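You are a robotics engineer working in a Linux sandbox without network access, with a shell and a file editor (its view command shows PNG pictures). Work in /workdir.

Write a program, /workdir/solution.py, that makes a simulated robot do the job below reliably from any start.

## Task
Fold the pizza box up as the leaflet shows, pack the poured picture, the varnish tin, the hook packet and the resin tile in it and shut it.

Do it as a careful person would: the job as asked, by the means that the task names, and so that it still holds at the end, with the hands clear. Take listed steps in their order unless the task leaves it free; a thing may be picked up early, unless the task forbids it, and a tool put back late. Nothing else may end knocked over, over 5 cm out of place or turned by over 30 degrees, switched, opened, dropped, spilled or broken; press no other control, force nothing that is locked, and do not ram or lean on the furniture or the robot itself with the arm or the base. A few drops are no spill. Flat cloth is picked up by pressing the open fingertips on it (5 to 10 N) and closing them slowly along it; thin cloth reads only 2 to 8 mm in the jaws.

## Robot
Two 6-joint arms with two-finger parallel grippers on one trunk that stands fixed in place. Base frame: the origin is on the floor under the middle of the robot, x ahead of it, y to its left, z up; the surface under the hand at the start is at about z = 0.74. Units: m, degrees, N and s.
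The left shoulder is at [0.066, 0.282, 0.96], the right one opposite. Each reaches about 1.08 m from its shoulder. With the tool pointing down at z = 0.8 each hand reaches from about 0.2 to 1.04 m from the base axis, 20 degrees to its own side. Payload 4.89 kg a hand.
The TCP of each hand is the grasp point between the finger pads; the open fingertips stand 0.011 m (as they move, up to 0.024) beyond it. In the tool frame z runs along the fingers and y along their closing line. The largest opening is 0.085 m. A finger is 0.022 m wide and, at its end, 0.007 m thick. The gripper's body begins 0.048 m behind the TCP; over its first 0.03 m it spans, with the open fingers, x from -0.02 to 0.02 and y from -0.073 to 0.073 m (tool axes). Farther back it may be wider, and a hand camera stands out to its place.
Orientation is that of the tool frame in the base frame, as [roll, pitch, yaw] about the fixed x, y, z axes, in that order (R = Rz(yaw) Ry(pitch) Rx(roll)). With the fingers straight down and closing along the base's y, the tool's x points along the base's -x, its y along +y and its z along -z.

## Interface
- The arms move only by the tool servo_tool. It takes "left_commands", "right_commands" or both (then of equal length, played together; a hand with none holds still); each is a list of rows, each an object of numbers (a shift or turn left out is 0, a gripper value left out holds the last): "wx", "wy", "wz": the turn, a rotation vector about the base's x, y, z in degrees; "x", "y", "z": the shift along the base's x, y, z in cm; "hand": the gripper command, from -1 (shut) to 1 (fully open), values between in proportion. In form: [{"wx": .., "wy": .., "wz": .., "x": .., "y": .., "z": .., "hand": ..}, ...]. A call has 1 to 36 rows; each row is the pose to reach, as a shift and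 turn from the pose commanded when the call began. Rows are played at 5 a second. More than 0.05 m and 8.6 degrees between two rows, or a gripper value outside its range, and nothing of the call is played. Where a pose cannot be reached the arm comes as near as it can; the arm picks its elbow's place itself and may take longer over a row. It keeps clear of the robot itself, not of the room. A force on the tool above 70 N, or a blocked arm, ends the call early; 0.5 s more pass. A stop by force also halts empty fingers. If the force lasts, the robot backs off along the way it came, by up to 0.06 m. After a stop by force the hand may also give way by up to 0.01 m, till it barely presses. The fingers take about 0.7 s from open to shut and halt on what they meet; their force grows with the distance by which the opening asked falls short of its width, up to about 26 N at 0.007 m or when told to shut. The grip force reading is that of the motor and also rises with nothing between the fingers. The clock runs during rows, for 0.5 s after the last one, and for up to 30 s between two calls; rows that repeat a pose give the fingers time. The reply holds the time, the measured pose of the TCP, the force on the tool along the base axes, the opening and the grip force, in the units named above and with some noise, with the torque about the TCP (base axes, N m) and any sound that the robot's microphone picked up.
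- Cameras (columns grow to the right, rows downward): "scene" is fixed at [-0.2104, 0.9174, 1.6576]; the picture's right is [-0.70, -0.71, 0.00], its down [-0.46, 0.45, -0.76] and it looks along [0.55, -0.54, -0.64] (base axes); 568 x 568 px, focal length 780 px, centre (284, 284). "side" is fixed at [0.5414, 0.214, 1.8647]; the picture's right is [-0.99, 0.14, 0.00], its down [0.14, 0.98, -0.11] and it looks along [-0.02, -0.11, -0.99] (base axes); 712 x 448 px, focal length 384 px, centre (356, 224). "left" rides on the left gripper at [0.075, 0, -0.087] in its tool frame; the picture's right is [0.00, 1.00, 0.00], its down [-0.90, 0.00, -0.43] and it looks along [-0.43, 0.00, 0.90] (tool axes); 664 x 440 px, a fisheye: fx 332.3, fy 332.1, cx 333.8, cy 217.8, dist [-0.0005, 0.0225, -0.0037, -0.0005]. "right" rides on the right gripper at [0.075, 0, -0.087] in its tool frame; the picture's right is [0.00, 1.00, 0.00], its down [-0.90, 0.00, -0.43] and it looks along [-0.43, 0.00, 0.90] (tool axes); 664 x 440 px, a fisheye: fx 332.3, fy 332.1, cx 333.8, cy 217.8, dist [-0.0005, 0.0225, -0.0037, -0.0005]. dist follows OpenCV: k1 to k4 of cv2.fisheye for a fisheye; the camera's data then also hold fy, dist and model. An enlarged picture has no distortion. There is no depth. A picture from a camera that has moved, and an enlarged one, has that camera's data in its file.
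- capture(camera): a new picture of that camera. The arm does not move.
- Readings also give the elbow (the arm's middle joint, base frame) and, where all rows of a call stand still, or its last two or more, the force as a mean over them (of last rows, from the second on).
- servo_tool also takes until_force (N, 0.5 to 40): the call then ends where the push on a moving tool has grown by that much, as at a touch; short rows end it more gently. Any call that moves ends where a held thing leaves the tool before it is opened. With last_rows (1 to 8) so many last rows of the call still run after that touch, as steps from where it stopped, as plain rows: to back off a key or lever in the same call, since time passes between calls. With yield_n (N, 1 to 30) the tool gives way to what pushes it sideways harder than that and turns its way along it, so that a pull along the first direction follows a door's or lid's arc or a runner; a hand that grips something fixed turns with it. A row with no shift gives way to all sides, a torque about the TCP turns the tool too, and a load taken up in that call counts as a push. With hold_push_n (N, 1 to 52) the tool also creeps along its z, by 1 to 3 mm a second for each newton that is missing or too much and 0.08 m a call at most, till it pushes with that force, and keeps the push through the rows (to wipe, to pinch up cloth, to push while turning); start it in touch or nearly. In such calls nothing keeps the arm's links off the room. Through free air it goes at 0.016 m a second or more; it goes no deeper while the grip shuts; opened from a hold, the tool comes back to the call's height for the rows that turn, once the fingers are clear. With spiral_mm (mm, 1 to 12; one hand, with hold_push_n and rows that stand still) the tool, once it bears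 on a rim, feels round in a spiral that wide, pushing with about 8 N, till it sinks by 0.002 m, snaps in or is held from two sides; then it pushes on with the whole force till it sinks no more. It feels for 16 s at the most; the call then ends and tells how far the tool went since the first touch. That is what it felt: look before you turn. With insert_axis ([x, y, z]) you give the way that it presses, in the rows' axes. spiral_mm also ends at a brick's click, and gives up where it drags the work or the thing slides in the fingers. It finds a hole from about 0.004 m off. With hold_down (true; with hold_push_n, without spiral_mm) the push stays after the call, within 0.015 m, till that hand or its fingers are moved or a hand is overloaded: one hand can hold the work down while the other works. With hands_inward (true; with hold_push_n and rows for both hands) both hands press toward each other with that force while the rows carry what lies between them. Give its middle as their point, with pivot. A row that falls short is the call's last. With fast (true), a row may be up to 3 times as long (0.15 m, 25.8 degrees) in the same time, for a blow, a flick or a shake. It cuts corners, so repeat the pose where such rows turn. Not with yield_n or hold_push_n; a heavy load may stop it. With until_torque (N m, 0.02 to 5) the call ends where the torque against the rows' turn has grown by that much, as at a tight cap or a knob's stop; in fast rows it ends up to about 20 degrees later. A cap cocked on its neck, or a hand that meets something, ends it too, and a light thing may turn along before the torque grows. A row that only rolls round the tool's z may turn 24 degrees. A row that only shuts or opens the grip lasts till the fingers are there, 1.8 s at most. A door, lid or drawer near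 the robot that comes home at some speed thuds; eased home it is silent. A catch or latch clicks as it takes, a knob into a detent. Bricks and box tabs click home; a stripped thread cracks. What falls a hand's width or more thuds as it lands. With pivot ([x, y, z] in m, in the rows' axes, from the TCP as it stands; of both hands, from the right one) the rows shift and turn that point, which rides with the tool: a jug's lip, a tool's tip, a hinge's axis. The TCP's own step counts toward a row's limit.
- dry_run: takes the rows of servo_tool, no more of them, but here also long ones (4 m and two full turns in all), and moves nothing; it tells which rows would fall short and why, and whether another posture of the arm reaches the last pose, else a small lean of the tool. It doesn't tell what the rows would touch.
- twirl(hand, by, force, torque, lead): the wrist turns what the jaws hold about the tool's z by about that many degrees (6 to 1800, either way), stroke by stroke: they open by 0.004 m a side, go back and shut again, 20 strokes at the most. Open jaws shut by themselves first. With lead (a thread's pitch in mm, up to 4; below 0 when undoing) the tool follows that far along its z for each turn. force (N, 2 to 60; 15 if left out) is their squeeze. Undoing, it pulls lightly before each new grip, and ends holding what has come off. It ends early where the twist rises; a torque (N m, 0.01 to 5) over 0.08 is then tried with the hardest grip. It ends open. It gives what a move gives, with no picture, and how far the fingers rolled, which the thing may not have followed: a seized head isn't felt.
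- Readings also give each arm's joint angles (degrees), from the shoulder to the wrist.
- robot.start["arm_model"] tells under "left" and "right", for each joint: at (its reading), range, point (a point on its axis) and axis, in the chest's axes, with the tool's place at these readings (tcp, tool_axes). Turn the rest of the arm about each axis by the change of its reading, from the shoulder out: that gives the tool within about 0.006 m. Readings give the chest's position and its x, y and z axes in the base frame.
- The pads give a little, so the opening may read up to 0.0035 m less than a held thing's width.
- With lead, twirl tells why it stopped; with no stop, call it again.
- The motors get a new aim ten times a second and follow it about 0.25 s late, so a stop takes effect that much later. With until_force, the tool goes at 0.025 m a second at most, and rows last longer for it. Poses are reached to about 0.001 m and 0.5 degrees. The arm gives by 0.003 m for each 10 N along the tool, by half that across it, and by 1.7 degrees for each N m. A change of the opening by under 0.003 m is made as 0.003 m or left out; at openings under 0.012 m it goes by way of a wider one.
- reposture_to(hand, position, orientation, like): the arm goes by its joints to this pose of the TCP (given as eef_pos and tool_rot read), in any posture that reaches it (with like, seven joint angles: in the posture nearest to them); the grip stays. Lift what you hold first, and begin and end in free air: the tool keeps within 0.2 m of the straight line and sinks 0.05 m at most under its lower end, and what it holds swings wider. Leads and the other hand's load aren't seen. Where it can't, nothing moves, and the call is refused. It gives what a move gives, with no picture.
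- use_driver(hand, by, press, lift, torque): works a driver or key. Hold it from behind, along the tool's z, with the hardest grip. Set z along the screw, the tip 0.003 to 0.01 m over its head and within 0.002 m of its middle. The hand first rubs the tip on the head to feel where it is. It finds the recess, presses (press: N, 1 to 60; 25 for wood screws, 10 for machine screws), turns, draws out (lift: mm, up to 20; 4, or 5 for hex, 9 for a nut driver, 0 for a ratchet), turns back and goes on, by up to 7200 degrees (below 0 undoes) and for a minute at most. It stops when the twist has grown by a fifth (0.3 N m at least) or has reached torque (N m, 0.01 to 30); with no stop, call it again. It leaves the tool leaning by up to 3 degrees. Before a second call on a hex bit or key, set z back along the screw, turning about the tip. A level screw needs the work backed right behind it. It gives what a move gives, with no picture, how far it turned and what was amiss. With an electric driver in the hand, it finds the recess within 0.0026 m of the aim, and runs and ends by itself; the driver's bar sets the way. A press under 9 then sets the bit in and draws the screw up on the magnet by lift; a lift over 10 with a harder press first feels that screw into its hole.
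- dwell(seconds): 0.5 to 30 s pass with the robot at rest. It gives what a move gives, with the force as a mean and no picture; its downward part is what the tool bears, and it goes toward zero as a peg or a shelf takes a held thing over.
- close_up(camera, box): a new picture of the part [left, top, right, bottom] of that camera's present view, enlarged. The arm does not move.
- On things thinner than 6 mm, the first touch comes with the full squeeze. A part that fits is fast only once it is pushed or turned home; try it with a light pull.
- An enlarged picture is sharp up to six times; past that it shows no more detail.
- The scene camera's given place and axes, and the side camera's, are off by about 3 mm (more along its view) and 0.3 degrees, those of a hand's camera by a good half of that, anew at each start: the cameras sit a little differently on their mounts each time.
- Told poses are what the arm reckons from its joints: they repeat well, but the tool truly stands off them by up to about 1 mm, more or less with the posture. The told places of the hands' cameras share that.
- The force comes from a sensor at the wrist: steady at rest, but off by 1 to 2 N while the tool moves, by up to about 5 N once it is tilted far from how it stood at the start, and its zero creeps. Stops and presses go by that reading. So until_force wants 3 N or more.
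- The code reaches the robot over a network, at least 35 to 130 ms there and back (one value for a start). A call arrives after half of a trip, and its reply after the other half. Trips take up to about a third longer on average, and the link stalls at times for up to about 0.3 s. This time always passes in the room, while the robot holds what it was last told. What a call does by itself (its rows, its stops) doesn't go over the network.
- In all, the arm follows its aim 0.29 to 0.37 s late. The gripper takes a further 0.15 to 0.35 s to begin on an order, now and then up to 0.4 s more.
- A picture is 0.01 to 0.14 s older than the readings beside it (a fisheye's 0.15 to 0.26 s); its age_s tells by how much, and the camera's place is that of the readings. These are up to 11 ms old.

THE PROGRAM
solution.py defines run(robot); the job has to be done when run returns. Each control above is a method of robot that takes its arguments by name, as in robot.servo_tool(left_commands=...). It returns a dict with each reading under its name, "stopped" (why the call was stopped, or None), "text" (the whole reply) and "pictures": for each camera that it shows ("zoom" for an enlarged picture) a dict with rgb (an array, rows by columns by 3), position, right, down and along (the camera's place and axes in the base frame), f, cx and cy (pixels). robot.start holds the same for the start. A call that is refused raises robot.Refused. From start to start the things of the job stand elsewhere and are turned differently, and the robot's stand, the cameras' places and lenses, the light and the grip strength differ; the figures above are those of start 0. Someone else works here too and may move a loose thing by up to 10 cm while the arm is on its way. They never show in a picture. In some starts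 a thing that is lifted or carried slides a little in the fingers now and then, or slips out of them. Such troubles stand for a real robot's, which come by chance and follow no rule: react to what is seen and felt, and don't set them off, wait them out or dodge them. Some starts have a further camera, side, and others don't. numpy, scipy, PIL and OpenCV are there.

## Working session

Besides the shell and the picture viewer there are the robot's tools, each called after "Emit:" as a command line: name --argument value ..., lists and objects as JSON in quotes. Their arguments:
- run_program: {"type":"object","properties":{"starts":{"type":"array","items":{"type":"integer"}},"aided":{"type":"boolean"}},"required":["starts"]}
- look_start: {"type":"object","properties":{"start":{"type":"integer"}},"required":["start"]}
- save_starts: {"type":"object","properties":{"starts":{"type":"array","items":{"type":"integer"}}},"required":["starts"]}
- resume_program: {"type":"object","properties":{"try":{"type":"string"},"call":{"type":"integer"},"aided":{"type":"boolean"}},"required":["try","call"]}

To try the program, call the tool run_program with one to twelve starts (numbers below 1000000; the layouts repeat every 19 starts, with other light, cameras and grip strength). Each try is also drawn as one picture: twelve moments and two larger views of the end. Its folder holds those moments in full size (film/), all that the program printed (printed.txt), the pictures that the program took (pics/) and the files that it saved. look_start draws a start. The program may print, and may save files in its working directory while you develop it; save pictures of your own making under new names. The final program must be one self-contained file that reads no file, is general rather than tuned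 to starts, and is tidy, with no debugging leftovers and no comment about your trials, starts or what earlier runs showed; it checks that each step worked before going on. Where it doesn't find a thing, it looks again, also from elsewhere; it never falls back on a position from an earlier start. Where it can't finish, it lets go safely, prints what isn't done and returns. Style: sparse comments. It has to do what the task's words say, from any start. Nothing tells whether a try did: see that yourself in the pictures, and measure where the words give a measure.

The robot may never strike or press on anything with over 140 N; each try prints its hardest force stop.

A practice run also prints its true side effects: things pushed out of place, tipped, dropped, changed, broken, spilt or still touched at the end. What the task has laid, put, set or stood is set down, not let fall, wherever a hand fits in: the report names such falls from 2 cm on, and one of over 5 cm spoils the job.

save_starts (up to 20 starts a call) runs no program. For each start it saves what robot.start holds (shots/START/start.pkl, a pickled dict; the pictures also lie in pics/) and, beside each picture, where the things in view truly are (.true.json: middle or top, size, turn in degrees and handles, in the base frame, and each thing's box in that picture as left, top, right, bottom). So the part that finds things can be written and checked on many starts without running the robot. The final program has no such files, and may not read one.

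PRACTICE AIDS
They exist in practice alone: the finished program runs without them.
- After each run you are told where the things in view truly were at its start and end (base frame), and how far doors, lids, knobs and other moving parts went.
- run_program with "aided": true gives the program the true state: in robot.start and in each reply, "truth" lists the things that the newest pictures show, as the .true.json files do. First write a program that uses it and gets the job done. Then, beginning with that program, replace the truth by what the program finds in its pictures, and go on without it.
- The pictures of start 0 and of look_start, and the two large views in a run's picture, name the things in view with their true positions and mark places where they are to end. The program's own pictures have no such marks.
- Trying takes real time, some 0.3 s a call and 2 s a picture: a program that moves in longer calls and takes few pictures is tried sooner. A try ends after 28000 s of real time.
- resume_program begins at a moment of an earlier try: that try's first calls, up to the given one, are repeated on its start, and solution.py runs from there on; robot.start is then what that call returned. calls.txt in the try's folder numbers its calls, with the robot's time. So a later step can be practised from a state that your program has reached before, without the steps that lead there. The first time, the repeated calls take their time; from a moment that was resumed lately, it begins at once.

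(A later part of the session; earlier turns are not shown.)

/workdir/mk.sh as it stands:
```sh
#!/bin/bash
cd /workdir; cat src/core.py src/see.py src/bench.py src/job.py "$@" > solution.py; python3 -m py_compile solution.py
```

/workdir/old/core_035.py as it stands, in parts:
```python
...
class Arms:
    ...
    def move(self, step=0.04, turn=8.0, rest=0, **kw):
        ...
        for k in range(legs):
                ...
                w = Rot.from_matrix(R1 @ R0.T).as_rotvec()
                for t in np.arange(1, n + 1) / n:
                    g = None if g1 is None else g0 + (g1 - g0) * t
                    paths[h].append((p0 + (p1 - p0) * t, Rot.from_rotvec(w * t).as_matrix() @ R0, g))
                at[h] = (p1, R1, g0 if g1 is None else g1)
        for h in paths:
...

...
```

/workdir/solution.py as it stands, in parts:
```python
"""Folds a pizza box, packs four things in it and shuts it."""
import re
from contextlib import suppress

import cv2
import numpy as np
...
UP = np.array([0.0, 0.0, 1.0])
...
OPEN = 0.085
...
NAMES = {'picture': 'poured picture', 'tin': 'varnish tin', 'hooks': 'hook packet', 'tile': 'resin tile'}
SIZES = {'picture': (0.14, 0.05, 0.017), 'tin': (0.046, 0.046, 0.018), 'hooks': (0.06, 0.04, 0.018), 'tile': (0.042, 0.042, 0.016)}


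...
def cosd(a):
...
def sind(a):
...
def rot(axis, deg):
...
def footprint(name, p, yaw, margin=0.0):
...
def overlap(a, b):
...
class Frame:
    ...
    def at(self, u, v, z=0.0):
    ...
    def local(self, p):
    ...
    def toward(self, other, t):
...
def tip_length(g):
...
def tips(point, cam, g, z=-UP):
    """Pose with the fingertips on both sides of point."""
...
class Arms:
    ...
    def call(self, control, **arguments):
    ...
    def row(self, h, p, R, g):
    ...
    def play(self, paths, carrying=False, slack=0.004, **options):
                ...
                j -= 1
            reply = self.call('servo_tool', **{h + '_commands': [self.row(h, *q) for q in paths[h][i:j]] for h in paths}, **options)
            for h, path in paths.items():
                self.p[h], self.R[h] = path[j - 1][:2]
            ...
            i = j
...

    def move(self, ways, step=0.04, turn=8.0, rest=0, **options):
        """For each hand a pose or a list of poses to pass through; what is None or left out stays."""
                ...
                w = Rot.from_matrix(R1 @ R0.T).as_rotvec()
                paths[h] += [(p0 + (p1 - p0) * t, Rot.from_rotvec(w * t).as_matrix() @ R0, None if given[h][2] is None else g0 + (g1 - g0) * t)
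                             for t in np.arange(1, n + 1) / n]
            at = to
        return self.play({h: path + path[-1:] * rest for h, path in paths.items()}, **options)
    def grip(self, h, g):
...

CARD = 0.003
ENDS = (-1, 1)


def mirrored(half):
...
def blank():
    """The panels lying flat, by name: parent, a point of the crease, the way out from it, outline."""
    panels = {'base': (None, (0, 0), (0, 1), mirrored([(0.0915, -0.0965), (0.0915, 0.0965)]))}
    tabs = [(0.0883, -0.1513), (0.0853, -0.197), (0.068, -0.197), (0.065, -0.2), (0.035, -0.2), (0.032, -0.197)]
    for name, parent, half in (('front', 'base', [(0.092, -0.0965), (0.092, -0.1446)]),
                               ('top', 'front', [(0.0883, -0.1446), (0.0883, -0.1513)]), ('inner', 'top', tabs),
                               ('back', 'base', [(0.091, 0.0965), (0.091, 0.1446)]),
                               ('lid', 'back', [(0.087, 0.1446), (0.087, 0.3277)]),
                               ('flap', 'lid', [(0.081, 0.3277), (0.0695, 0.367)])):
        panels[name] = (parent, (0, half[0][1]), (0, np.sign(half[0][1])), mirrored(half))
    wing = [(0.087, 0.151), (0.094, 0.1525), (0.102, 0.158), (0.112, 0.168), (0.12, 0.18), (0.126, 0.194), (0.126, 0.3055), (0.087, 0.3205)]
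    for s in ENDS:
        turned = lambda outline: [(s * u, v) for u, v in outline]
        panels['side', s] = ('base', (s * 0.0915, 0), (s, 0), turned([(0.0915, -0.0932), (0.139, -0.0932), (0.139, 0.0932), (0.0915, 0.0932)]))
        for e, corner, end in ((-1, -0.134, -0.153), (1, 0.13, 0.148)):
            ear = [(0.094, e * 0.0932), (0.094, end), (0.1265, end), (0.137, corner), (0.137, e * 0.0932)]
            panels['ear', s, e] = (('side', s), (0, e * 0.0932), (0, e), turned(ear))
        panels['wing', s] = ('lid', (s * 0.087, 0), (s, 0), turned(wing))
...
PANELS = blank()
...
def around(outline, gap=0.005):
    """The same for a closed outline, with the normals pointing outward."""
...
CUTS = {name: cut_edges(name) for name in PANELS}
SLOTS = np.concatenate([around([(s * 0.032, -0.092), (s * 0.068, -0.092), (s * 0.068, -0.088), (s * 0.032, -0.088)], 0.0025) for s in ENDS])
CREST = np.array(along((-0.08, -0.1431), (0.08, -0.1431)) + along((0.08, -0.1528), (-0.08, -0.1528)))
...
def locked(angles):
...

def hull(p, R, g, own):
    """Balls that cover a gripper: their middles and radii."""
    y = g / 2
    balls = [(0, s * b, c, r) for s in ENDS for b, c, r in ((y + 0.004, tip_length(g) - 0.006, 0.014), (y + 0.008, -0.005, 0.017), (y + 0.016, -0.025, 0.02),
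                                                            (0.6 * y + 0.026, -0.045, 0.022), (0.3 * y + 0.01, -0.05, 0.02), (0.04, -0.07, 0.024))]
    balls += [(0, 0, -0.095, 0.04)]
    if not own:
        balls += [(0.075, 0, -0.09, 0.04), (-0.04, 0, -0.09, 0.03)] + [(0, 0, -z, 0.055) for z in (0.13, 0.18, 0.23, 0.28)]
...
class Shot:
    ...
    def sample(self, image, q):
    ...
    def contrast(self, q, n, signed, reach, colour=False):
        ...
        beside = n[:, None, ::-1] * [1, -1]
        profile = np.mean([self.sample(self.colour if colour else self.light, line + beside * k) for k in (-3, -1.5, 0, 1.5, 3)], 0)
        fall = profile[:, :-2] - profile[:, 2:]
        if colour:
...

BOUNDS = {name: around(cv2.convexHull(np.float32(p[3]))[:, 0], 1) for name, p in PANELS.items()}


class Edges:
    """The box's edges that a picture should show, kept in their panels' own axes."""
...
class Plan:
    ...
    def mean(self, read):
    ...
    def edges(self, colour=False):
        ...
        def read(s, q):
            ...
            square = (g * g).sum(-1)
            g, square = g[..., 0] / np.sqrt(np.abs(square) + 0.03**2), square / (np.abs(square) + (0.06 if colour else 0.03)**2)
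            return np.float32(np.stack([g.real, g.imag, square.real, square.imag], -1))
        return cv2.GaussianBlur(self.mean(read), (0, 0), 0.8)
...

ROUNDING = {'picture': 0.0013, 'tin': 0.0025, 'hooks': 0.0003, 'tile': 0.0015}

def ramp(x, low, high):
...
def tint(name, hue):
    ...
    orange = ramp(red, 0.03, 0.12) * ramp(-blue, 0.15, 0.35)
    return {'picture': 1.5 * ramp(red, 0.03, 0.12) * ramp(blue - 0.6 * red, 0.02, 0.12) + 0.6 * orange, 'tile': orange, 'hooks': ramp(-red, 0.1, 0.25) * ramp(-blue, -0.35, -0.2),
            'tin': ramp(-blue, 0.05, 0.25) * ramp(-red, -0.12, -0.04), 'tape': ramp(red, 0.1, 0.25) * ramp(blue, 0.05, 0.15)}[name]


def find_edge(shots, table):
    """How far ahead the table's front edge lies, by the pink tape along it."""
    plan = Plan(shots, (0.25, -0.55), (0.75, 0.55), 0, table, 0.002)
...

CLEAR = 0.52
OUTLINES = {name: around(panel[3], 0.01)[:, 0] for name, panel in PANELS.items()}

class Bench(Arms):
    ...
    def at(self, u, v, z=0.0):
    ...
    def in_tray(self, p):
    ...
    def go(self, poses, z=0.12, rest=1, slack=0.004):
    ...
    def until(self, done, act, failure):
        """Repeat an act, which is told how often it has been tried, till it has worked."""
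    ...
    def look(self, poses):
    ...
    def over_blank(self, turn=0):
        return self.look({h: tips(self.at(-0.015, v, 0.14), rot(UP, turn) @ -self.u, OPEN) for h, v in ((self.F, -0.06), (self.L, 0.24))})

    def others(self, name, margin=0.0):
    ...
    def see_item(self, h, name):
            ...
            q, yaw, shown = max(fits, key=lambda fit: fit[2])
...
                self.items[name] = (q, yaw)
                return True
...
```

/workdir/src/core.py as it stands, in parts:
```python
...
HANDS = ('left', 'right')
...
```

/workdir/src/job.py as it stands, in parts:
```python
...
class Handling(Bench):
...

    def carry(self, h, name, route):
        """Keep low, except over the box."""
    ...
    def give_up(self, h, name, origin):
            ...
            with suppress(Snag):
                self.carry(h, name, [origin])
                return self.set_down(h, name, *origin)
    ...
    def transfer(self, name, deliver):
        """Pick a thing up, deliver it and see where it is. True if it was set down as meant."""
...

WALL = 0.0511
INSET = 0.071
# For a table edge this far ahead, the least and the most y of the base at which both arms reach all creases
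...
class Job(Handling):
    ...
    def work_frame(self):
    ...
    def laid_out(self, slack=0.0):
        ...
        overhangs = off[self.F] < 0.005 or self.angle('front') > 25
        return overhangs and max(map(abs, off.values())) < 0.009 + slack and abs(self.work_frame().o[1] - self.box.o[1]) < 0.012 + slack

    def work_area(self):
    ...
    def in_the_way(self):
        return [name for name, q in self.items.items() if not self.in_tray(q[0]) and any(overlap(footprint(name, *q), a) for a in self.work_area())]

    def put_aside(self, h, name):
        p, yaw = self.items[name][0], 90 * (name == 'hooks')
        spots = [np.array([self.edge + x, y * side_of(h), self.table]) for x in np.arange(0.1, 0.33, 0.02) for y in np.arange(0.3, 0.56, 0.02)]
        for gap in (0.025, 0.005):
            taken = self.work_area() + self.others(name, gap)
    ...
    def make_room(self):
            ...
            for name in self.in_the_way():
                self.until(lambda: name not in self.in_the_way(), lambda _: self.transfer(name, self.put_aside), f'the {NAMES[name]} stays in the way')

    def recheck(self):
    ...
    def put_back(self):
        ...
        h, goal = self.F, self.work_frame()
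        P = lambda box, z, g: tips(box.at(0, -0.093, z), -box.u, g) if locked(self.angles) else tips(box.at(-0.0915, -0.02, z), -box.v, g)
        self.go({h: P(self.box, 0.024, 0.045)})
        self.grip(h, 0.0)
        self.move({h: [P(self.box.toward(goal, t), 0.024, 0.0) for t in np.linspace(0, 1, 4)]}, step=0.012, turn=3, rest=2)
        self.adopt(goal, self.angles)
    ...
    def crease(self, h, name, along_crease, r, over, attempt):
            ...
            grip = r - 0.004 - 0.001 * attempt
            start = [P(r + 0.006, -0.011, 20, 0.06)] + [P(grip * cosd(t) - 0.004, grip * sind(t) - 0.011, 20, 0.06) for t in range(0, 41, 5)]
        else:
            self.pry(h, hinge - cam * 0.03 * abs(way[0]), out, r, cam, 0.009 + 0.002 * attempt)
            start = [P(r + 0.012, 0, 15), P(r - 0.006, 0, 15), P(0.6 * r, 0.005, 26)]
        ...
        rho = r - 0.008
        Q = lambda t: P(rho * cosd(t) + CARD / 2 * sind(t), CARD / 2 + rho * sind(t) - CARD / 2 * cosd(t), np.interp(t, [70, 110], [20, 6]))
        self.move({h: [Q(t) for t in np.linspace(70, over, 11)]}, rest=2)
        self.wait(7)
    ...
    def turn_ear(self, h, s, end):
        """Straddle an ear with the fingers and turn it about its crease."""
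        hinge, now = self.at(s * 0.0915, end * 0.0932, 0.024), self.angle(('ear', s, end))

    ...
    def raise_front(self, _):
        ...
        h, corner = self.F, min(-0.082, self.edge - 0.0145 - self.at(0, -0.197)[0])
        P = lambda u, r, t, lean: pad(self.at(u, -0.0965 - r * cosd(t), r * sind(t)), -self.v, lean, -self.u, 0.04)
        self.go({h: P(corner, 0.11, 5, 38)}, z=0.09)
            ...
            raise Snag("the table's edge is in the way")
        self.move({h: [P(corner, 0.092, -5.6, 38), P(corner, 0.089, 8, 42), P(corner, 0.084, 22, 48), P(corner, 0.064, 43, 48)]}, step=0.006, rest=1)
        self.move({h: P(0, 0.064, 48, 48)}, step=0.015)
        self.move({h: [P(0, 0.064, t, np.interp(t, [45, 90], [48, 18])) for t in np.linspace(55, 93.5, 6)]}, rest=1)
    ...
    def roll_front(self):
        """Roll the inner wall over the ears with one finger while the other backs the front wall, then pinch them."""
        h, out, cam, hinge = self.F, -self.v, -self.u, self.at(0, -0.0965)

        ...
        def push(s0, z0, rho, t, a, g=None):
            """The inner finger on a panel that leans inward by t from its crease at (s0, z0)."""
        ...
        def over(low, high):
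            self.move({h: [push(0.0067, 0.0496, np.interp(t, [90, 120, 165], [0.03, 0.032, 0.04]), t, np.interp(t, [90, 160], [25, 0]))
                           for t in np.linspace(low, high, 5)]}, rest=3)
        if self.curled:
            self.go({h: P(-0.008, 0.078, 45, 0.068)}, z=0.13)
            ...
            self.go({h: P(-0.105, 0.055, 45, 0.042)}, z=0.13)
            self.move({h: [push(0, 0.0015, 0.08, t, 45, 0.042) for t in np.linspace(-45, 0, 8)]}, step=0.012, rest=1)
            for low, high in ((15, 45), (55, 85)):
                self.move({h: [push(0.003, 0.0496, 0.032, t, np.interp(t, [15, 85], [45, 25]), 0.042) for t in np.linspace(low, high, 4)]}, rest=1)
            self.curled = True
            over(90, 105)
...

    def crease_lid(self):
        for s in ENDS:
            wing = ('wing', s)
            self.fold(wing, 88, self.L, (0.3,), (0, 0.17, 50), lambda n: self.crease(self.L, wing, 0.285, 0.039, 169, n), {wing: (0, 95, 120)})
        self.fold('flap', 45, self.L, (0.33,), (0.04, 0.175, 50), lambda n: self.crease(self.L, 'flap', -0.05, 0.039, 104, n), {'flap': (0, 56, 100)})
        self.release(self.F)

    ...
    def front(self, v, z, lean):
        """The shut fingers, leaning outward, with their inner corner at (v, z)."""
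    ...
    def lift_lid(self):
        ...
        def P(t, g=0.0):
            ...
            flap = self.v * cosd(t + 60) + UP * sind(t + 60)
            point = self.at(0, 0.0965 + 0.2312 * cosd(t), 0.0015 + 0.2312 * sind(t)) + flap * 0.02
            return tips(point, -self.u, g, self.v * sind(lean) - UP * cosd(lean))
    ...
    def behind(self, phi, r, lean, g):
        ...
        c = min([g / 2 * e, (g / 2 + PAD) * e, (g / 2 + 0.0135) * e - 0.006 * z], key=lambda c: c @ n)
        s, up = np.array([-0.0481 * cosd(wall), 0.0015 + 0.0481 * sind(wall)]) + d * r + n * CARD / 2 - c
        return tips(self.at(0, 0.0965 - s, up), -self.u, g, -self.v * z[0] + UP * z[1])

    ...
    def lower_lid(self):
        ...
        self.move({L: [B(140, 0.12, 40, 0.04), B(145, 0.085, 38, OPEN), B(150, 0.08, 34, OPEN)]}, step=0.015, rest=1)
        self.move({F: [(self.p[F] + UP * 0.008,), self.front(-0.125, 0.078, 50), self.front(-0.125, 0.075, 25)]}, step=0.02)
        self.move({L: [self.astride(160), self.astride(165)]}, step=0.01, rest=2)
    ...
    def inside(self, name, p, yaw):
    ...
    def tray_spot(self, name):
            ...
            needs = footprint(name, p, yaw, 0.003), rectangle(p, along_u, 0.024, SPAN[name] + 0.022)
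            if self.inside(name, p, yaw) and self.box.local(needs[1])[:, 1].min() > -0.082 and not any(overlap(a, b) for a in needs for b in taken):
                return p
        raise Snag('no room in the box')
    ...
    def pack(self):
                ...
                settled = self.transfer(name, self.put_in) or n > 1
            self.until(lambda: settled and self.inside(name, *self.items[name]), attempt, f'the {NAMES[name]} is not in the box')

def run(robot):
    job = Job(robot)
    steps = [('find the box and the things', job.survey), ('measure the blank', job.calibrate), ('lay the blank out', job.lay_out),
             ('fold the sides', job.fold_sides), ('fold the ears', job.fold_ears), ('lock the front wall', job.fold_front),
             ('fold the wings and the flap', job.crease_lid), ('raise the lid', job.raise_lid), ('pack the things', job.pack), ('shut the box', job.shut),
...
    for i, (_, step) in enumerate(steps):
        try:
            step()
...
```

```bash
cd /workdir && python3 - <<'EOF'
def sub(path,a,b,n=1):
    path='src/'+path+'.py'
    s=open(path).read(); assert s.count(a)==n,(path,a,s.count(a)); open(path,'w').write(s.replace(a,b))
sub('core','"""Folds a pizza box, packs four things in it and shuts it."""','''"""Folds a pizza box, packs four things in it and shuts it.

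The box and the things are found in the hand cameras' pictures, by fitting their outlines.
One hand holds the box down while the other folds; each fold is looked at and repeated if it has sprung back.
Lengths are in metres, angles in degrees."""''')
sub('core','''SIZES = {'picture': (0.14, 0.05, 0.017), 'tin': (0.046, 0.046, 0.018), 'hooks': (0.06, 0.04, 0.018), 'tile': (0.042, 0.042, 0.016)}''',
'''SIZES = {'picture': (0.14, 0.05, 0.017), 'tin': (0.046, 0.046, 0.018),
         'hooks': (0.06, 0.04, 0.018), 'tile': (0.042, 0.042, 0.016)}''')
sub('core','''            reply = self.call('servo_tool', **{h + '_commands': [self.row(h, *q) for q in paths[h][i:j]] for h in paths}, **options)
''','''            rows = {h + '_commands': [self.row(h, *q) for q in paths[h][i:j]] for h in paths}
            reply = self.call('servo_tool', **rows, **options)
''')
sub('core','''                paths[h] += [(p0 + (p1 - p0) * t, Rot.from_rotvec(w * t).as_matrix() @ R0, None if given[h][2] is None else g0 + (g1 - g0) * t)
                             for t in np.arange(1, n + 1) / n]
''','''                for t in np.arange(1, n + 1) / n:
                    g = None if given[h][2] is None else g0 + (g1 - g0) * t
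                    paths[h].append((p0 + (p1 - p0) * t, Rot.from_rotvec(w * t).as_matrix() @ R0, g))
''')
sub('see','''CARD = 0.003
ENDS = (-1, 1)
''','''# The box: the card's thickness, the height of the walls, and how far the creases lie from the middle of the base

CARD, WALL = 0.003, 0.0511
SIDE, EAR, END, LID, FLAP = 0.0915, 0.0932, 0.0965, 0.1446, 0.3277
ENDS = (-1, 1)
''')
sub('see','''    panels = {'base': (None, (0, 0), (0, 1), mirrored([(0.0915, -0.0965), (0.0915, 0.0965)]))}''','''    panels = {'base': (None, (0, 0), (0, 1), mirrored([(SIDE, -END), (SIDE, END)]))}''')
sub('see','''[(0.092, -0.0965), (0.092, -0.1446)]''','''[(0.092, -END), (0.092, -LID)]''')
sub('see','''[(0.0883, -0.1446), (0.0883, -0.1513)]''','''[(0.0883, -LID), (0.0883, -0.1513)]''')
sub('see','''[(0.091, 0.0965), (0.091, 0.1446)]''','''[(0.091, END), (0.091, LID)]''')
sub('see','''[(0.087, 0.1446), (0.087, 0.3277)]''','''[(0.087, LID), (0.087, FLAP)]''')
sub('see','''[(0.081, 0.3277), (0.0695, 0.367)]''','''[(0.081, FLAP), (0.0695, 0.367)]''')
sub('see','''(0.12, 0.18), (0.126, 0.194), (0.126, 0.3055), (0.087, 0.3205)]''','''(0.12, 0.18),
            (0.126, 0.194), (0.126, 0.3055), (0.087, 0.3205)]''')
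sub('see','''('base', (s * 0.0915, 0), (s, 0), turned([(0.0915, -0.0932), (0.139, -0.0932), (0.139, 0.0932), (0.0915, 0.0932)]))''',
 '''('base', (s * SIDE, 0), (s, 0), turned([(SIDE, -EAR), (0.139, -EAR), (0.139, EAR), (SIDE, EAR)]))''')
sub('see','''[(0.094, e * 0.0932), (0.094, end), (0.1265, end), (0.137, corner), (0.137, e * 0.0932)]''','''[(0.094, e * EAR), (0.094, end), (0.1265, end), (0.137, corner), (0.137, e * EAR)]''')
sub('see','(0, e * 0.0932)','(0, e * EAR)')
sub('see','''SLOTS = np.concatenate([around([(s * 0.032, -0.092), (s * 0.068, -0.092), (s * 0.068, -0.088), (s * 0.032, -0.088)], 0.0025) for s in ENDS])''',
'''BOUNDS = {name: around(cv2.convexHull(np.float32(p[3]))[:, 0], 1) for name, p in PANELS.items()}
SLOTS = np.concatenate([around([(s * 0.032, -0.092), (s * 0.068, -0.092), (s * 0.068, -0.088), (s * 0.032, -0.088)], 0.0025)
                        for s in ENDS])''')
sub('see','''BOUNDS = {name: around(cv2.convexHull(np.float32(p[3]))[:, 0], 1) for name, p in PANELS.items()}


class Edges''','class Edges')
sub('see','''def hull(p, R, g, own):''','''# Seeing the box

def hull(p, R, g, own):''')
sub('see','''    balls = [(0, s * b, c, r) for s in ENDS for b, c, r in ((y + 0.004, tip_length(g) - 0.006, 0.014), (y + 0.008, -0.005, 0.017), (y + 0.016, -0.025, 0.02),
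                                                            (0.6 * y + 0.026, -0.045, 0.022), (0.3 * y + 0.01, -0.05, 0.02), (0.04, -0.07, 0.024))]
    balls += [(0, 0, -0.095, 0.04)]
''','''    finger = ((y + 0.004, tip_length(g) - 0.006, 0.014), (y + 0.008, -0.005, 0.017), (y + 0.016, -0.025, 0.02),
              (0.6 * y + 0.026, -0.045, 0.022), (0.3 * y + 0.01, -0.05, 0.02), (0.04, -0.07, 0.024))
    balls = [(0, s * b, c, r) for s in ENDS for b, c, r in finger] + [(0, 0, -0.095, 0.04)]
''')
sub('see','''        profile = np.mean([self.sample(self.colour if colour else self.light, line + beside * k) for k in (-3, -1.5, 0, 1.5, 3)], 0)
''','''        image = self.colour if colour else self.light
        profile = np.mean([self.sample(image, line + beside * k) for k in (-3, -1.5, 0, 1.5, 3)], 0)
''')
sub('see','''            g, square = g[..., 0] / np.sqrt(np.abs(square) + 0.03**2), square / (np.abs(square) + (0.06 if colour else 0.03)**2)
''','''            g = g[..., 0] / np.sqrt(np.abs(square) + 0.03**2)
            square = square / (np.abs(square) + (0.06 if colour else 0.03)**2)
''')
sub('see','''ROUNDING = {''','''# Seeing the things

ROUNDING = {''')
sub('see','''    return {'picture': 1.5 * ramp(red, 0.03, 0.12) * ramp(blue - 0.6 * red, 0.02, 0.12) + 0.6 * orange, 'tile': orange, 'hooks': ramp(-red, 0.1, 0.25) * ramp(-blue, -0.35, -0.2),
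            'tin': ramp(-blue, 0.05, 0.25) * ramp(-red, -0.12, -0.04), 'tape': ramp(red, 0.1, 0.25) * ramp(blue, 0.05, 0.15)}[name]
''','''    return {'picture': 1.5 * ramp(red, 0.03, 0.12) * ramp(blue - 0.6 * red, 0.02, 0.12) + 0.6 * orange,
            'tile': orange,
            'hooks': ramp(-red, 0.1, 0.25) * ramp(-blue, -0.35, -0.2),
            'tin': ramp(-blue, 0.05, 0.25) * ramp(-red, -0.12, -0.04),
            'tape': ramp(red, 0.1, 0.25) * ramp(blue, 0.05, 0.15)}[name]
''')
sub('bench','''CLEAR = 0.52
''','''# The job

CLEAR = 0.52
''')
sub('bench','''        return self.look({h: tips(self.at(-0.015, v, 0.14), rot(UP, turn) @ -self.u, OPEN) for h, v in ((self.F, -0.06), (self.L, 0.24))})
''','''        cam = rot(UP, turn) @ -self.u
        return self.look({h: tips(self.at(-0.015, v, 0.14), cam, OPEN) for h, v in ((self.F, -0.06), (self.L, 0.24))})
''')
sub('bench','''            if score > 0.55 and shown > 0.42 and (z == floor or any(overlap(footprint(name, q, yaw), a) for a in self.others(name))):
''','''            rests = z == floor or any(overlap(footprint(name, q, yaw), a) for a in self.others(name))
            if score > 0.55 and shown > 0.42 and rests:
''')
sub('job','WALL = 0.0511\n','')
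sub('job','''        return overhangs and max(map(abs, off.values())) < 0.009 + slack and abs(self.work_frame().o[1] - self.box.o[1]) < 0.012 + slack
''','''        square = max(map(abs, off.values())) < 0.009 + slack
        return overhangs and square and abs(self.work_frame().o[1] - self.box.o[1]) < 0.012 + slack
''')
sub('job','''        return [name for name, q in self.items.items() if not self.in_tray(q[0]) and any(overlap(footprint(name, *q), a) for a in self.work_area())]
''','''        return [name for name, q in self.items.items()
                if not self.in_tray(q[0]) and any(overlap(footprint(name, *q), a) for a in self.work_area())]
''')
sub('job','''self.table]) for x in np.arange(0.1, 0.33, 0.02) for y''','''self.table])
                 for x in np.arange(0.1, 0.33, 0.02) for y''')
sub('job','''                self.until(lambda: name not in self.in_the_way(), lambda _: self.transfer(name, self.put_aside), f'the''','''                self.until(lambda: name not in self.in_the_way(), lambda _: self.transfer(name, self.put_aside),
                           f'the''')
sub('job','''        P = lambda box, z, g: tips(box.at(0, -0.093, z), -box.u, g) if locked(self.angles) else tips(box.at(-0.0915, -0.02, z), -box.v, g)
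        self.go({h: P(self.box, 0.024, 0.045)})
        self.grip(h, 0.0)
        self.move({h: [P(self.box.toward(goal, t), 0.024, 0.0) for t''','''
        def P(box, g):
            if locked(self.angles):
                return tips(box.at(0, -EAR, 0.024), -box.u, g)
            return tips(box.at(-SIDE, -0.02, 0.024), -box.v, g)
        self.go({h: P(self.box, 0.045)})
        self.grip(h, 0.0)
        self.move({h: [P(self.box.toward(goal, t), 0.0) for t''')
sub('job','''            start = [P(r + 0.006, -0.011, 20, 0.06)] + [P(grip * cosd(t) - 0.004, grip * sind(t) - 0.011, 20, 0.06) for t in range(0, 41, 5)]
''','''            start = [P(r + 0.006, -0.011, 20, 0.06)]
            start += [P(grip * cosd(t) - 0.004, grip * sind(t) - 0.011, 20, 0.06) for t in range(0, 41, 5)]
''')
sub('job','''        Q = lambda t: P(rho * cosd(t) + CARD / 2 * sind(t), CARD / 2 + rho * sind(t) - CARD / 2 * cosd(t), np.interp(t, [70, 110], [20, 6]))
''','''
        def Q(t):
            lean = np.interp(t, [70, 110], [20, 6])
            return P(rho * cosd(t) + CARD / 2 * sind(t), CARD / 2 + rho * sind(t) - CARD / 2 * cosd(t), lean)
''')
sub('job','self.at(s * 0.0915, end * 0.0932, 0.024)','self.at(s * SIDE, end * EAR, 0.024)')
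sub('job','self.at(u, -0.0965 - r * cosd(t)','self.at(u, -END - r * cosd(t)')
sub('job','''        self.move({h: [P(corner, 0.092, -5.6, 38), P(corner, 0.089, 8, 42), P(corner, 0.084, 22, 48), P(corner, 0.064, 43, 48)]}, step=0.006, rest=1)
''','''        lift = ((0.092, -5.6, 38), (0.089, 8, 42), (0.084, 22, 48), (0.064, 43, 48))
        self.move({h: [P(corner, *q) for q in lift]}, step=0.006, rest=1)
''')
sub('job','self.at(0, -0.0965)','self.at(0, -END)')
sub('job','''            self.move({h: [push(0.0067, 0.0496, np.interp(t, [90, 120, 165], [0.03, 0.032, 0.04]), t, np.interp(t, [90, 160], [25, 0]))
                           for t in np.linspace(low, high, 5)]}, rest=3)
''','''            t = np.linspace(low, high, 5)
            rho, a = np.interp(t, [90, 120, 165], [0.03, 0.032, 0.04]), np.interp(t, [90, 160], [25, 0])
            self.move({h: [push(0.0067, crest, *q) for q in zip(rho, t, a)]}, rest=3)
''')
sub('job','''h, out, cam, hinge = self.F, -self.v, -self.u, self.at(0, -END)''','''h, out, cam, hinge, crest = self.F, -self.v, -self.u, self.at(0, -END), WALL - CARD / 2''')
sub('job','''push(0, 0.0015, 0.08, t, 45, 0.042)''','''push(0, CARD / 2, 0.08, t, 45, 0.042)''')
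sub('job','''                self.move({h: [push(0.003, 0.0496, 0.032, t, np.interp(t, [15, 85], [45, 25]), 0.042) for t in np.linspace(low, high, 4)]}, rest=1)
''','''                self.move({h: [push(0.003, crest, 0.032, t, np.interp(t, [15, 85], [45, 25]), 0.042)
                               for t in np.linspace(low, high, 4)]}, rest=1)
''')
sub('job','''    def crease_lid(self):
''','''    def crease_lid(self):
        """The wings and the flap are creased while the table still backs the lid."""
''')
sub('job','''0.039, 169, n), {wing: (0, 95, 120)})''','''0.039, 169, n),
                      {wing: (0, 95, 120)})''')
sub('job','''0.039, 104, n), {'flap': (0, 56, 100)})''','''0.039, 104, n),
                  {'flap': (0, 56, 100)})''')
sub('job','''self.at(0, 0.0965 + 0.2312 * cosd(t), 0.0015 + 0.2312 * sind(t))''','''self.at(0, END + (FLAP - END) * cosd(t), CARD / 2 + (FLAP - END) * sind(t))''')
sub('job','''np.array([-0.0481 * cosd(wall), 0.0015 + 0.0481 * sind(wall)]) + d''','''np.array([-cosd(wall), sind(wall)]) * (LID - END) + [0, CARD / 2] + d''')
sub('job','self.at(0, 0.0965 - s, up)','self.at(0, END - s, up)')
sub('job','''        self.move({F: [(self.p[F] + UP * 0.008,), self.front(-0.125, 0.078, 50), self.front(-0.125, 0.075, 25)]}, step=0.02)''','''        self.move({F: [(self.p[F] + UP * 0.008,), self.front(-0.125, 0.078, 50), self.front(-0.125, 0.075, 25)]}, step=0.02)''')
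sub('job','''            if self.inside(name, p, yaw) and self.box.local(needs[1])[:, 1].min() > -0.082 and not any(overlap(a, b) for a in needs for b in taken):
''','''            fits = self.inside(name, p, yaw) and self.box.local(needs[1])[:, 1].min() > -0.082
            if fits and not any(overlap(a, b) for a in needs for b in taken):
''')
sub('job','''            self.until(lambda: settled and self.inside(name, *self.items[name]), attempt, f'the {NAMES[name]} is not in the box')''','''            self.until(lambda: settled and self.inside(name, *self.items[name]), attempt, f'the {NAMES[name]} is not in the box')''')
s=open('src/job.py').read()
a=s.index('    steps = [('); b=s.index('    for i, (_, step)')
s=s[:a]+'''    steps = [('find the box and the things', job.survey), ('measure the blank', job.calibrate),
             ('lay the blank out', job.lay_out), ('fold the sides', job.fold_sides), ('fold the ears', job.fold_ears),
             ('lock the front wall', job.fold_front), ('crease the wings and the flap', job.crease_lid),
             ('raise the lid', job.raise_lid), ('pack the things', job.pack), ('shut the box', job.shut),
             ("slide it clear of the table's edge", job.slide_on)]
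'''+s[b:]
open('src/job.py','w').write(s)
EOF
./mk.sh && awk 'length>130{print NR": "length": "$0}' solution.py; wc -l solution.py; python3 - <<'EOF'
import ast,re
s=open('/workdir/solution.py').read(); t=ast.parse(s)
names=[n.name for n in ast.walk(t) if isinstance(n,(ast.FunctionDef,ast.ClassDef))]+[x.id for n in t.body if isinstance(n,ast.Assign) for x in ast.walk(n.targets[0]) if isinstance(x,ast.Name)]
print([n for n in set(names) if len(re.findall(r'\b'+n+r'\b',s))<2])
for f in ast.walk(t):
    if isinstance(f,ast.FunctionDef):
        st={x.id for x in ast.walk(f) if isinstance(x,ast.Name) and isinstance(x.ctx,ast.Store)}|{a.arg for a in f.args.args}
        ld={x.id for x in ast.walk(f) if isinstance(x,ast.Name) and isinstance(x.ctx,ast.Load)}
        if st-ld-{'_','self'}: print(f.name,st-ld)
EOF
./mk.sh src/log.py
```

```text
819: 132:             found = search_box(shots, self.box.o - 0.15, self.box.o + 0.15, self.table, guess, self.box.yaw + np.arange(-45, 46, 3))
1109: 132:         self.move({h: [P(h, self.box.toward(goal, t), 0, -0.002) for t in np.linspace(0, 1, 6)] for h in HANDS}, step=0.012, rest=2)
1545 solution.py
['run']
carry {'name'}
attempt {'settled'}
```

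```bash
cd /workdir && python3 - <<'EOF'
def sub(path,a,b,n=1):
    path='src/'+path+'.py'
    s=open(path).read(); assert s.count(a)==n,(path,a,s.count(a)); open(path,'w').write(s.replace(a,b))
sub('job','self.carry(h, name, ','self.carry(h, ',3)
sub('job','def carry(self, h, name, route)','def carry(self, h, route)')
sub('bench','''            found = search_box(shots, self.box.o - 0.15, self.box.o + 0.15, self.table, guess, self.box.yaw + np.arange(-45, 46, 3))
''','''            yaws = self.box.yaw + np.arange(-45, 46, 3)
            found = search_box(shots, self.box.o - 0.15, self.box.o + 0.15, self.table, guess, yaws)
''')
sub('job','''        self.move({h: [P(h, self.box.toward(goal, t), 0, -0.002) for t in np.linspace(0, 1, 6)] for h in HANDS}, step=0.012, rest=2)
''','''        stages = [self.box.toward(goal, t) for t in np.linspace(0, 1, 6)]
        self.move({h: [P(h, box, 0, -0.002) for box in stages] for h in HANDS}, step=0.012, rest=2)
''')
EOF
./mk.sh src/log.py
```

```text
(no output)
```

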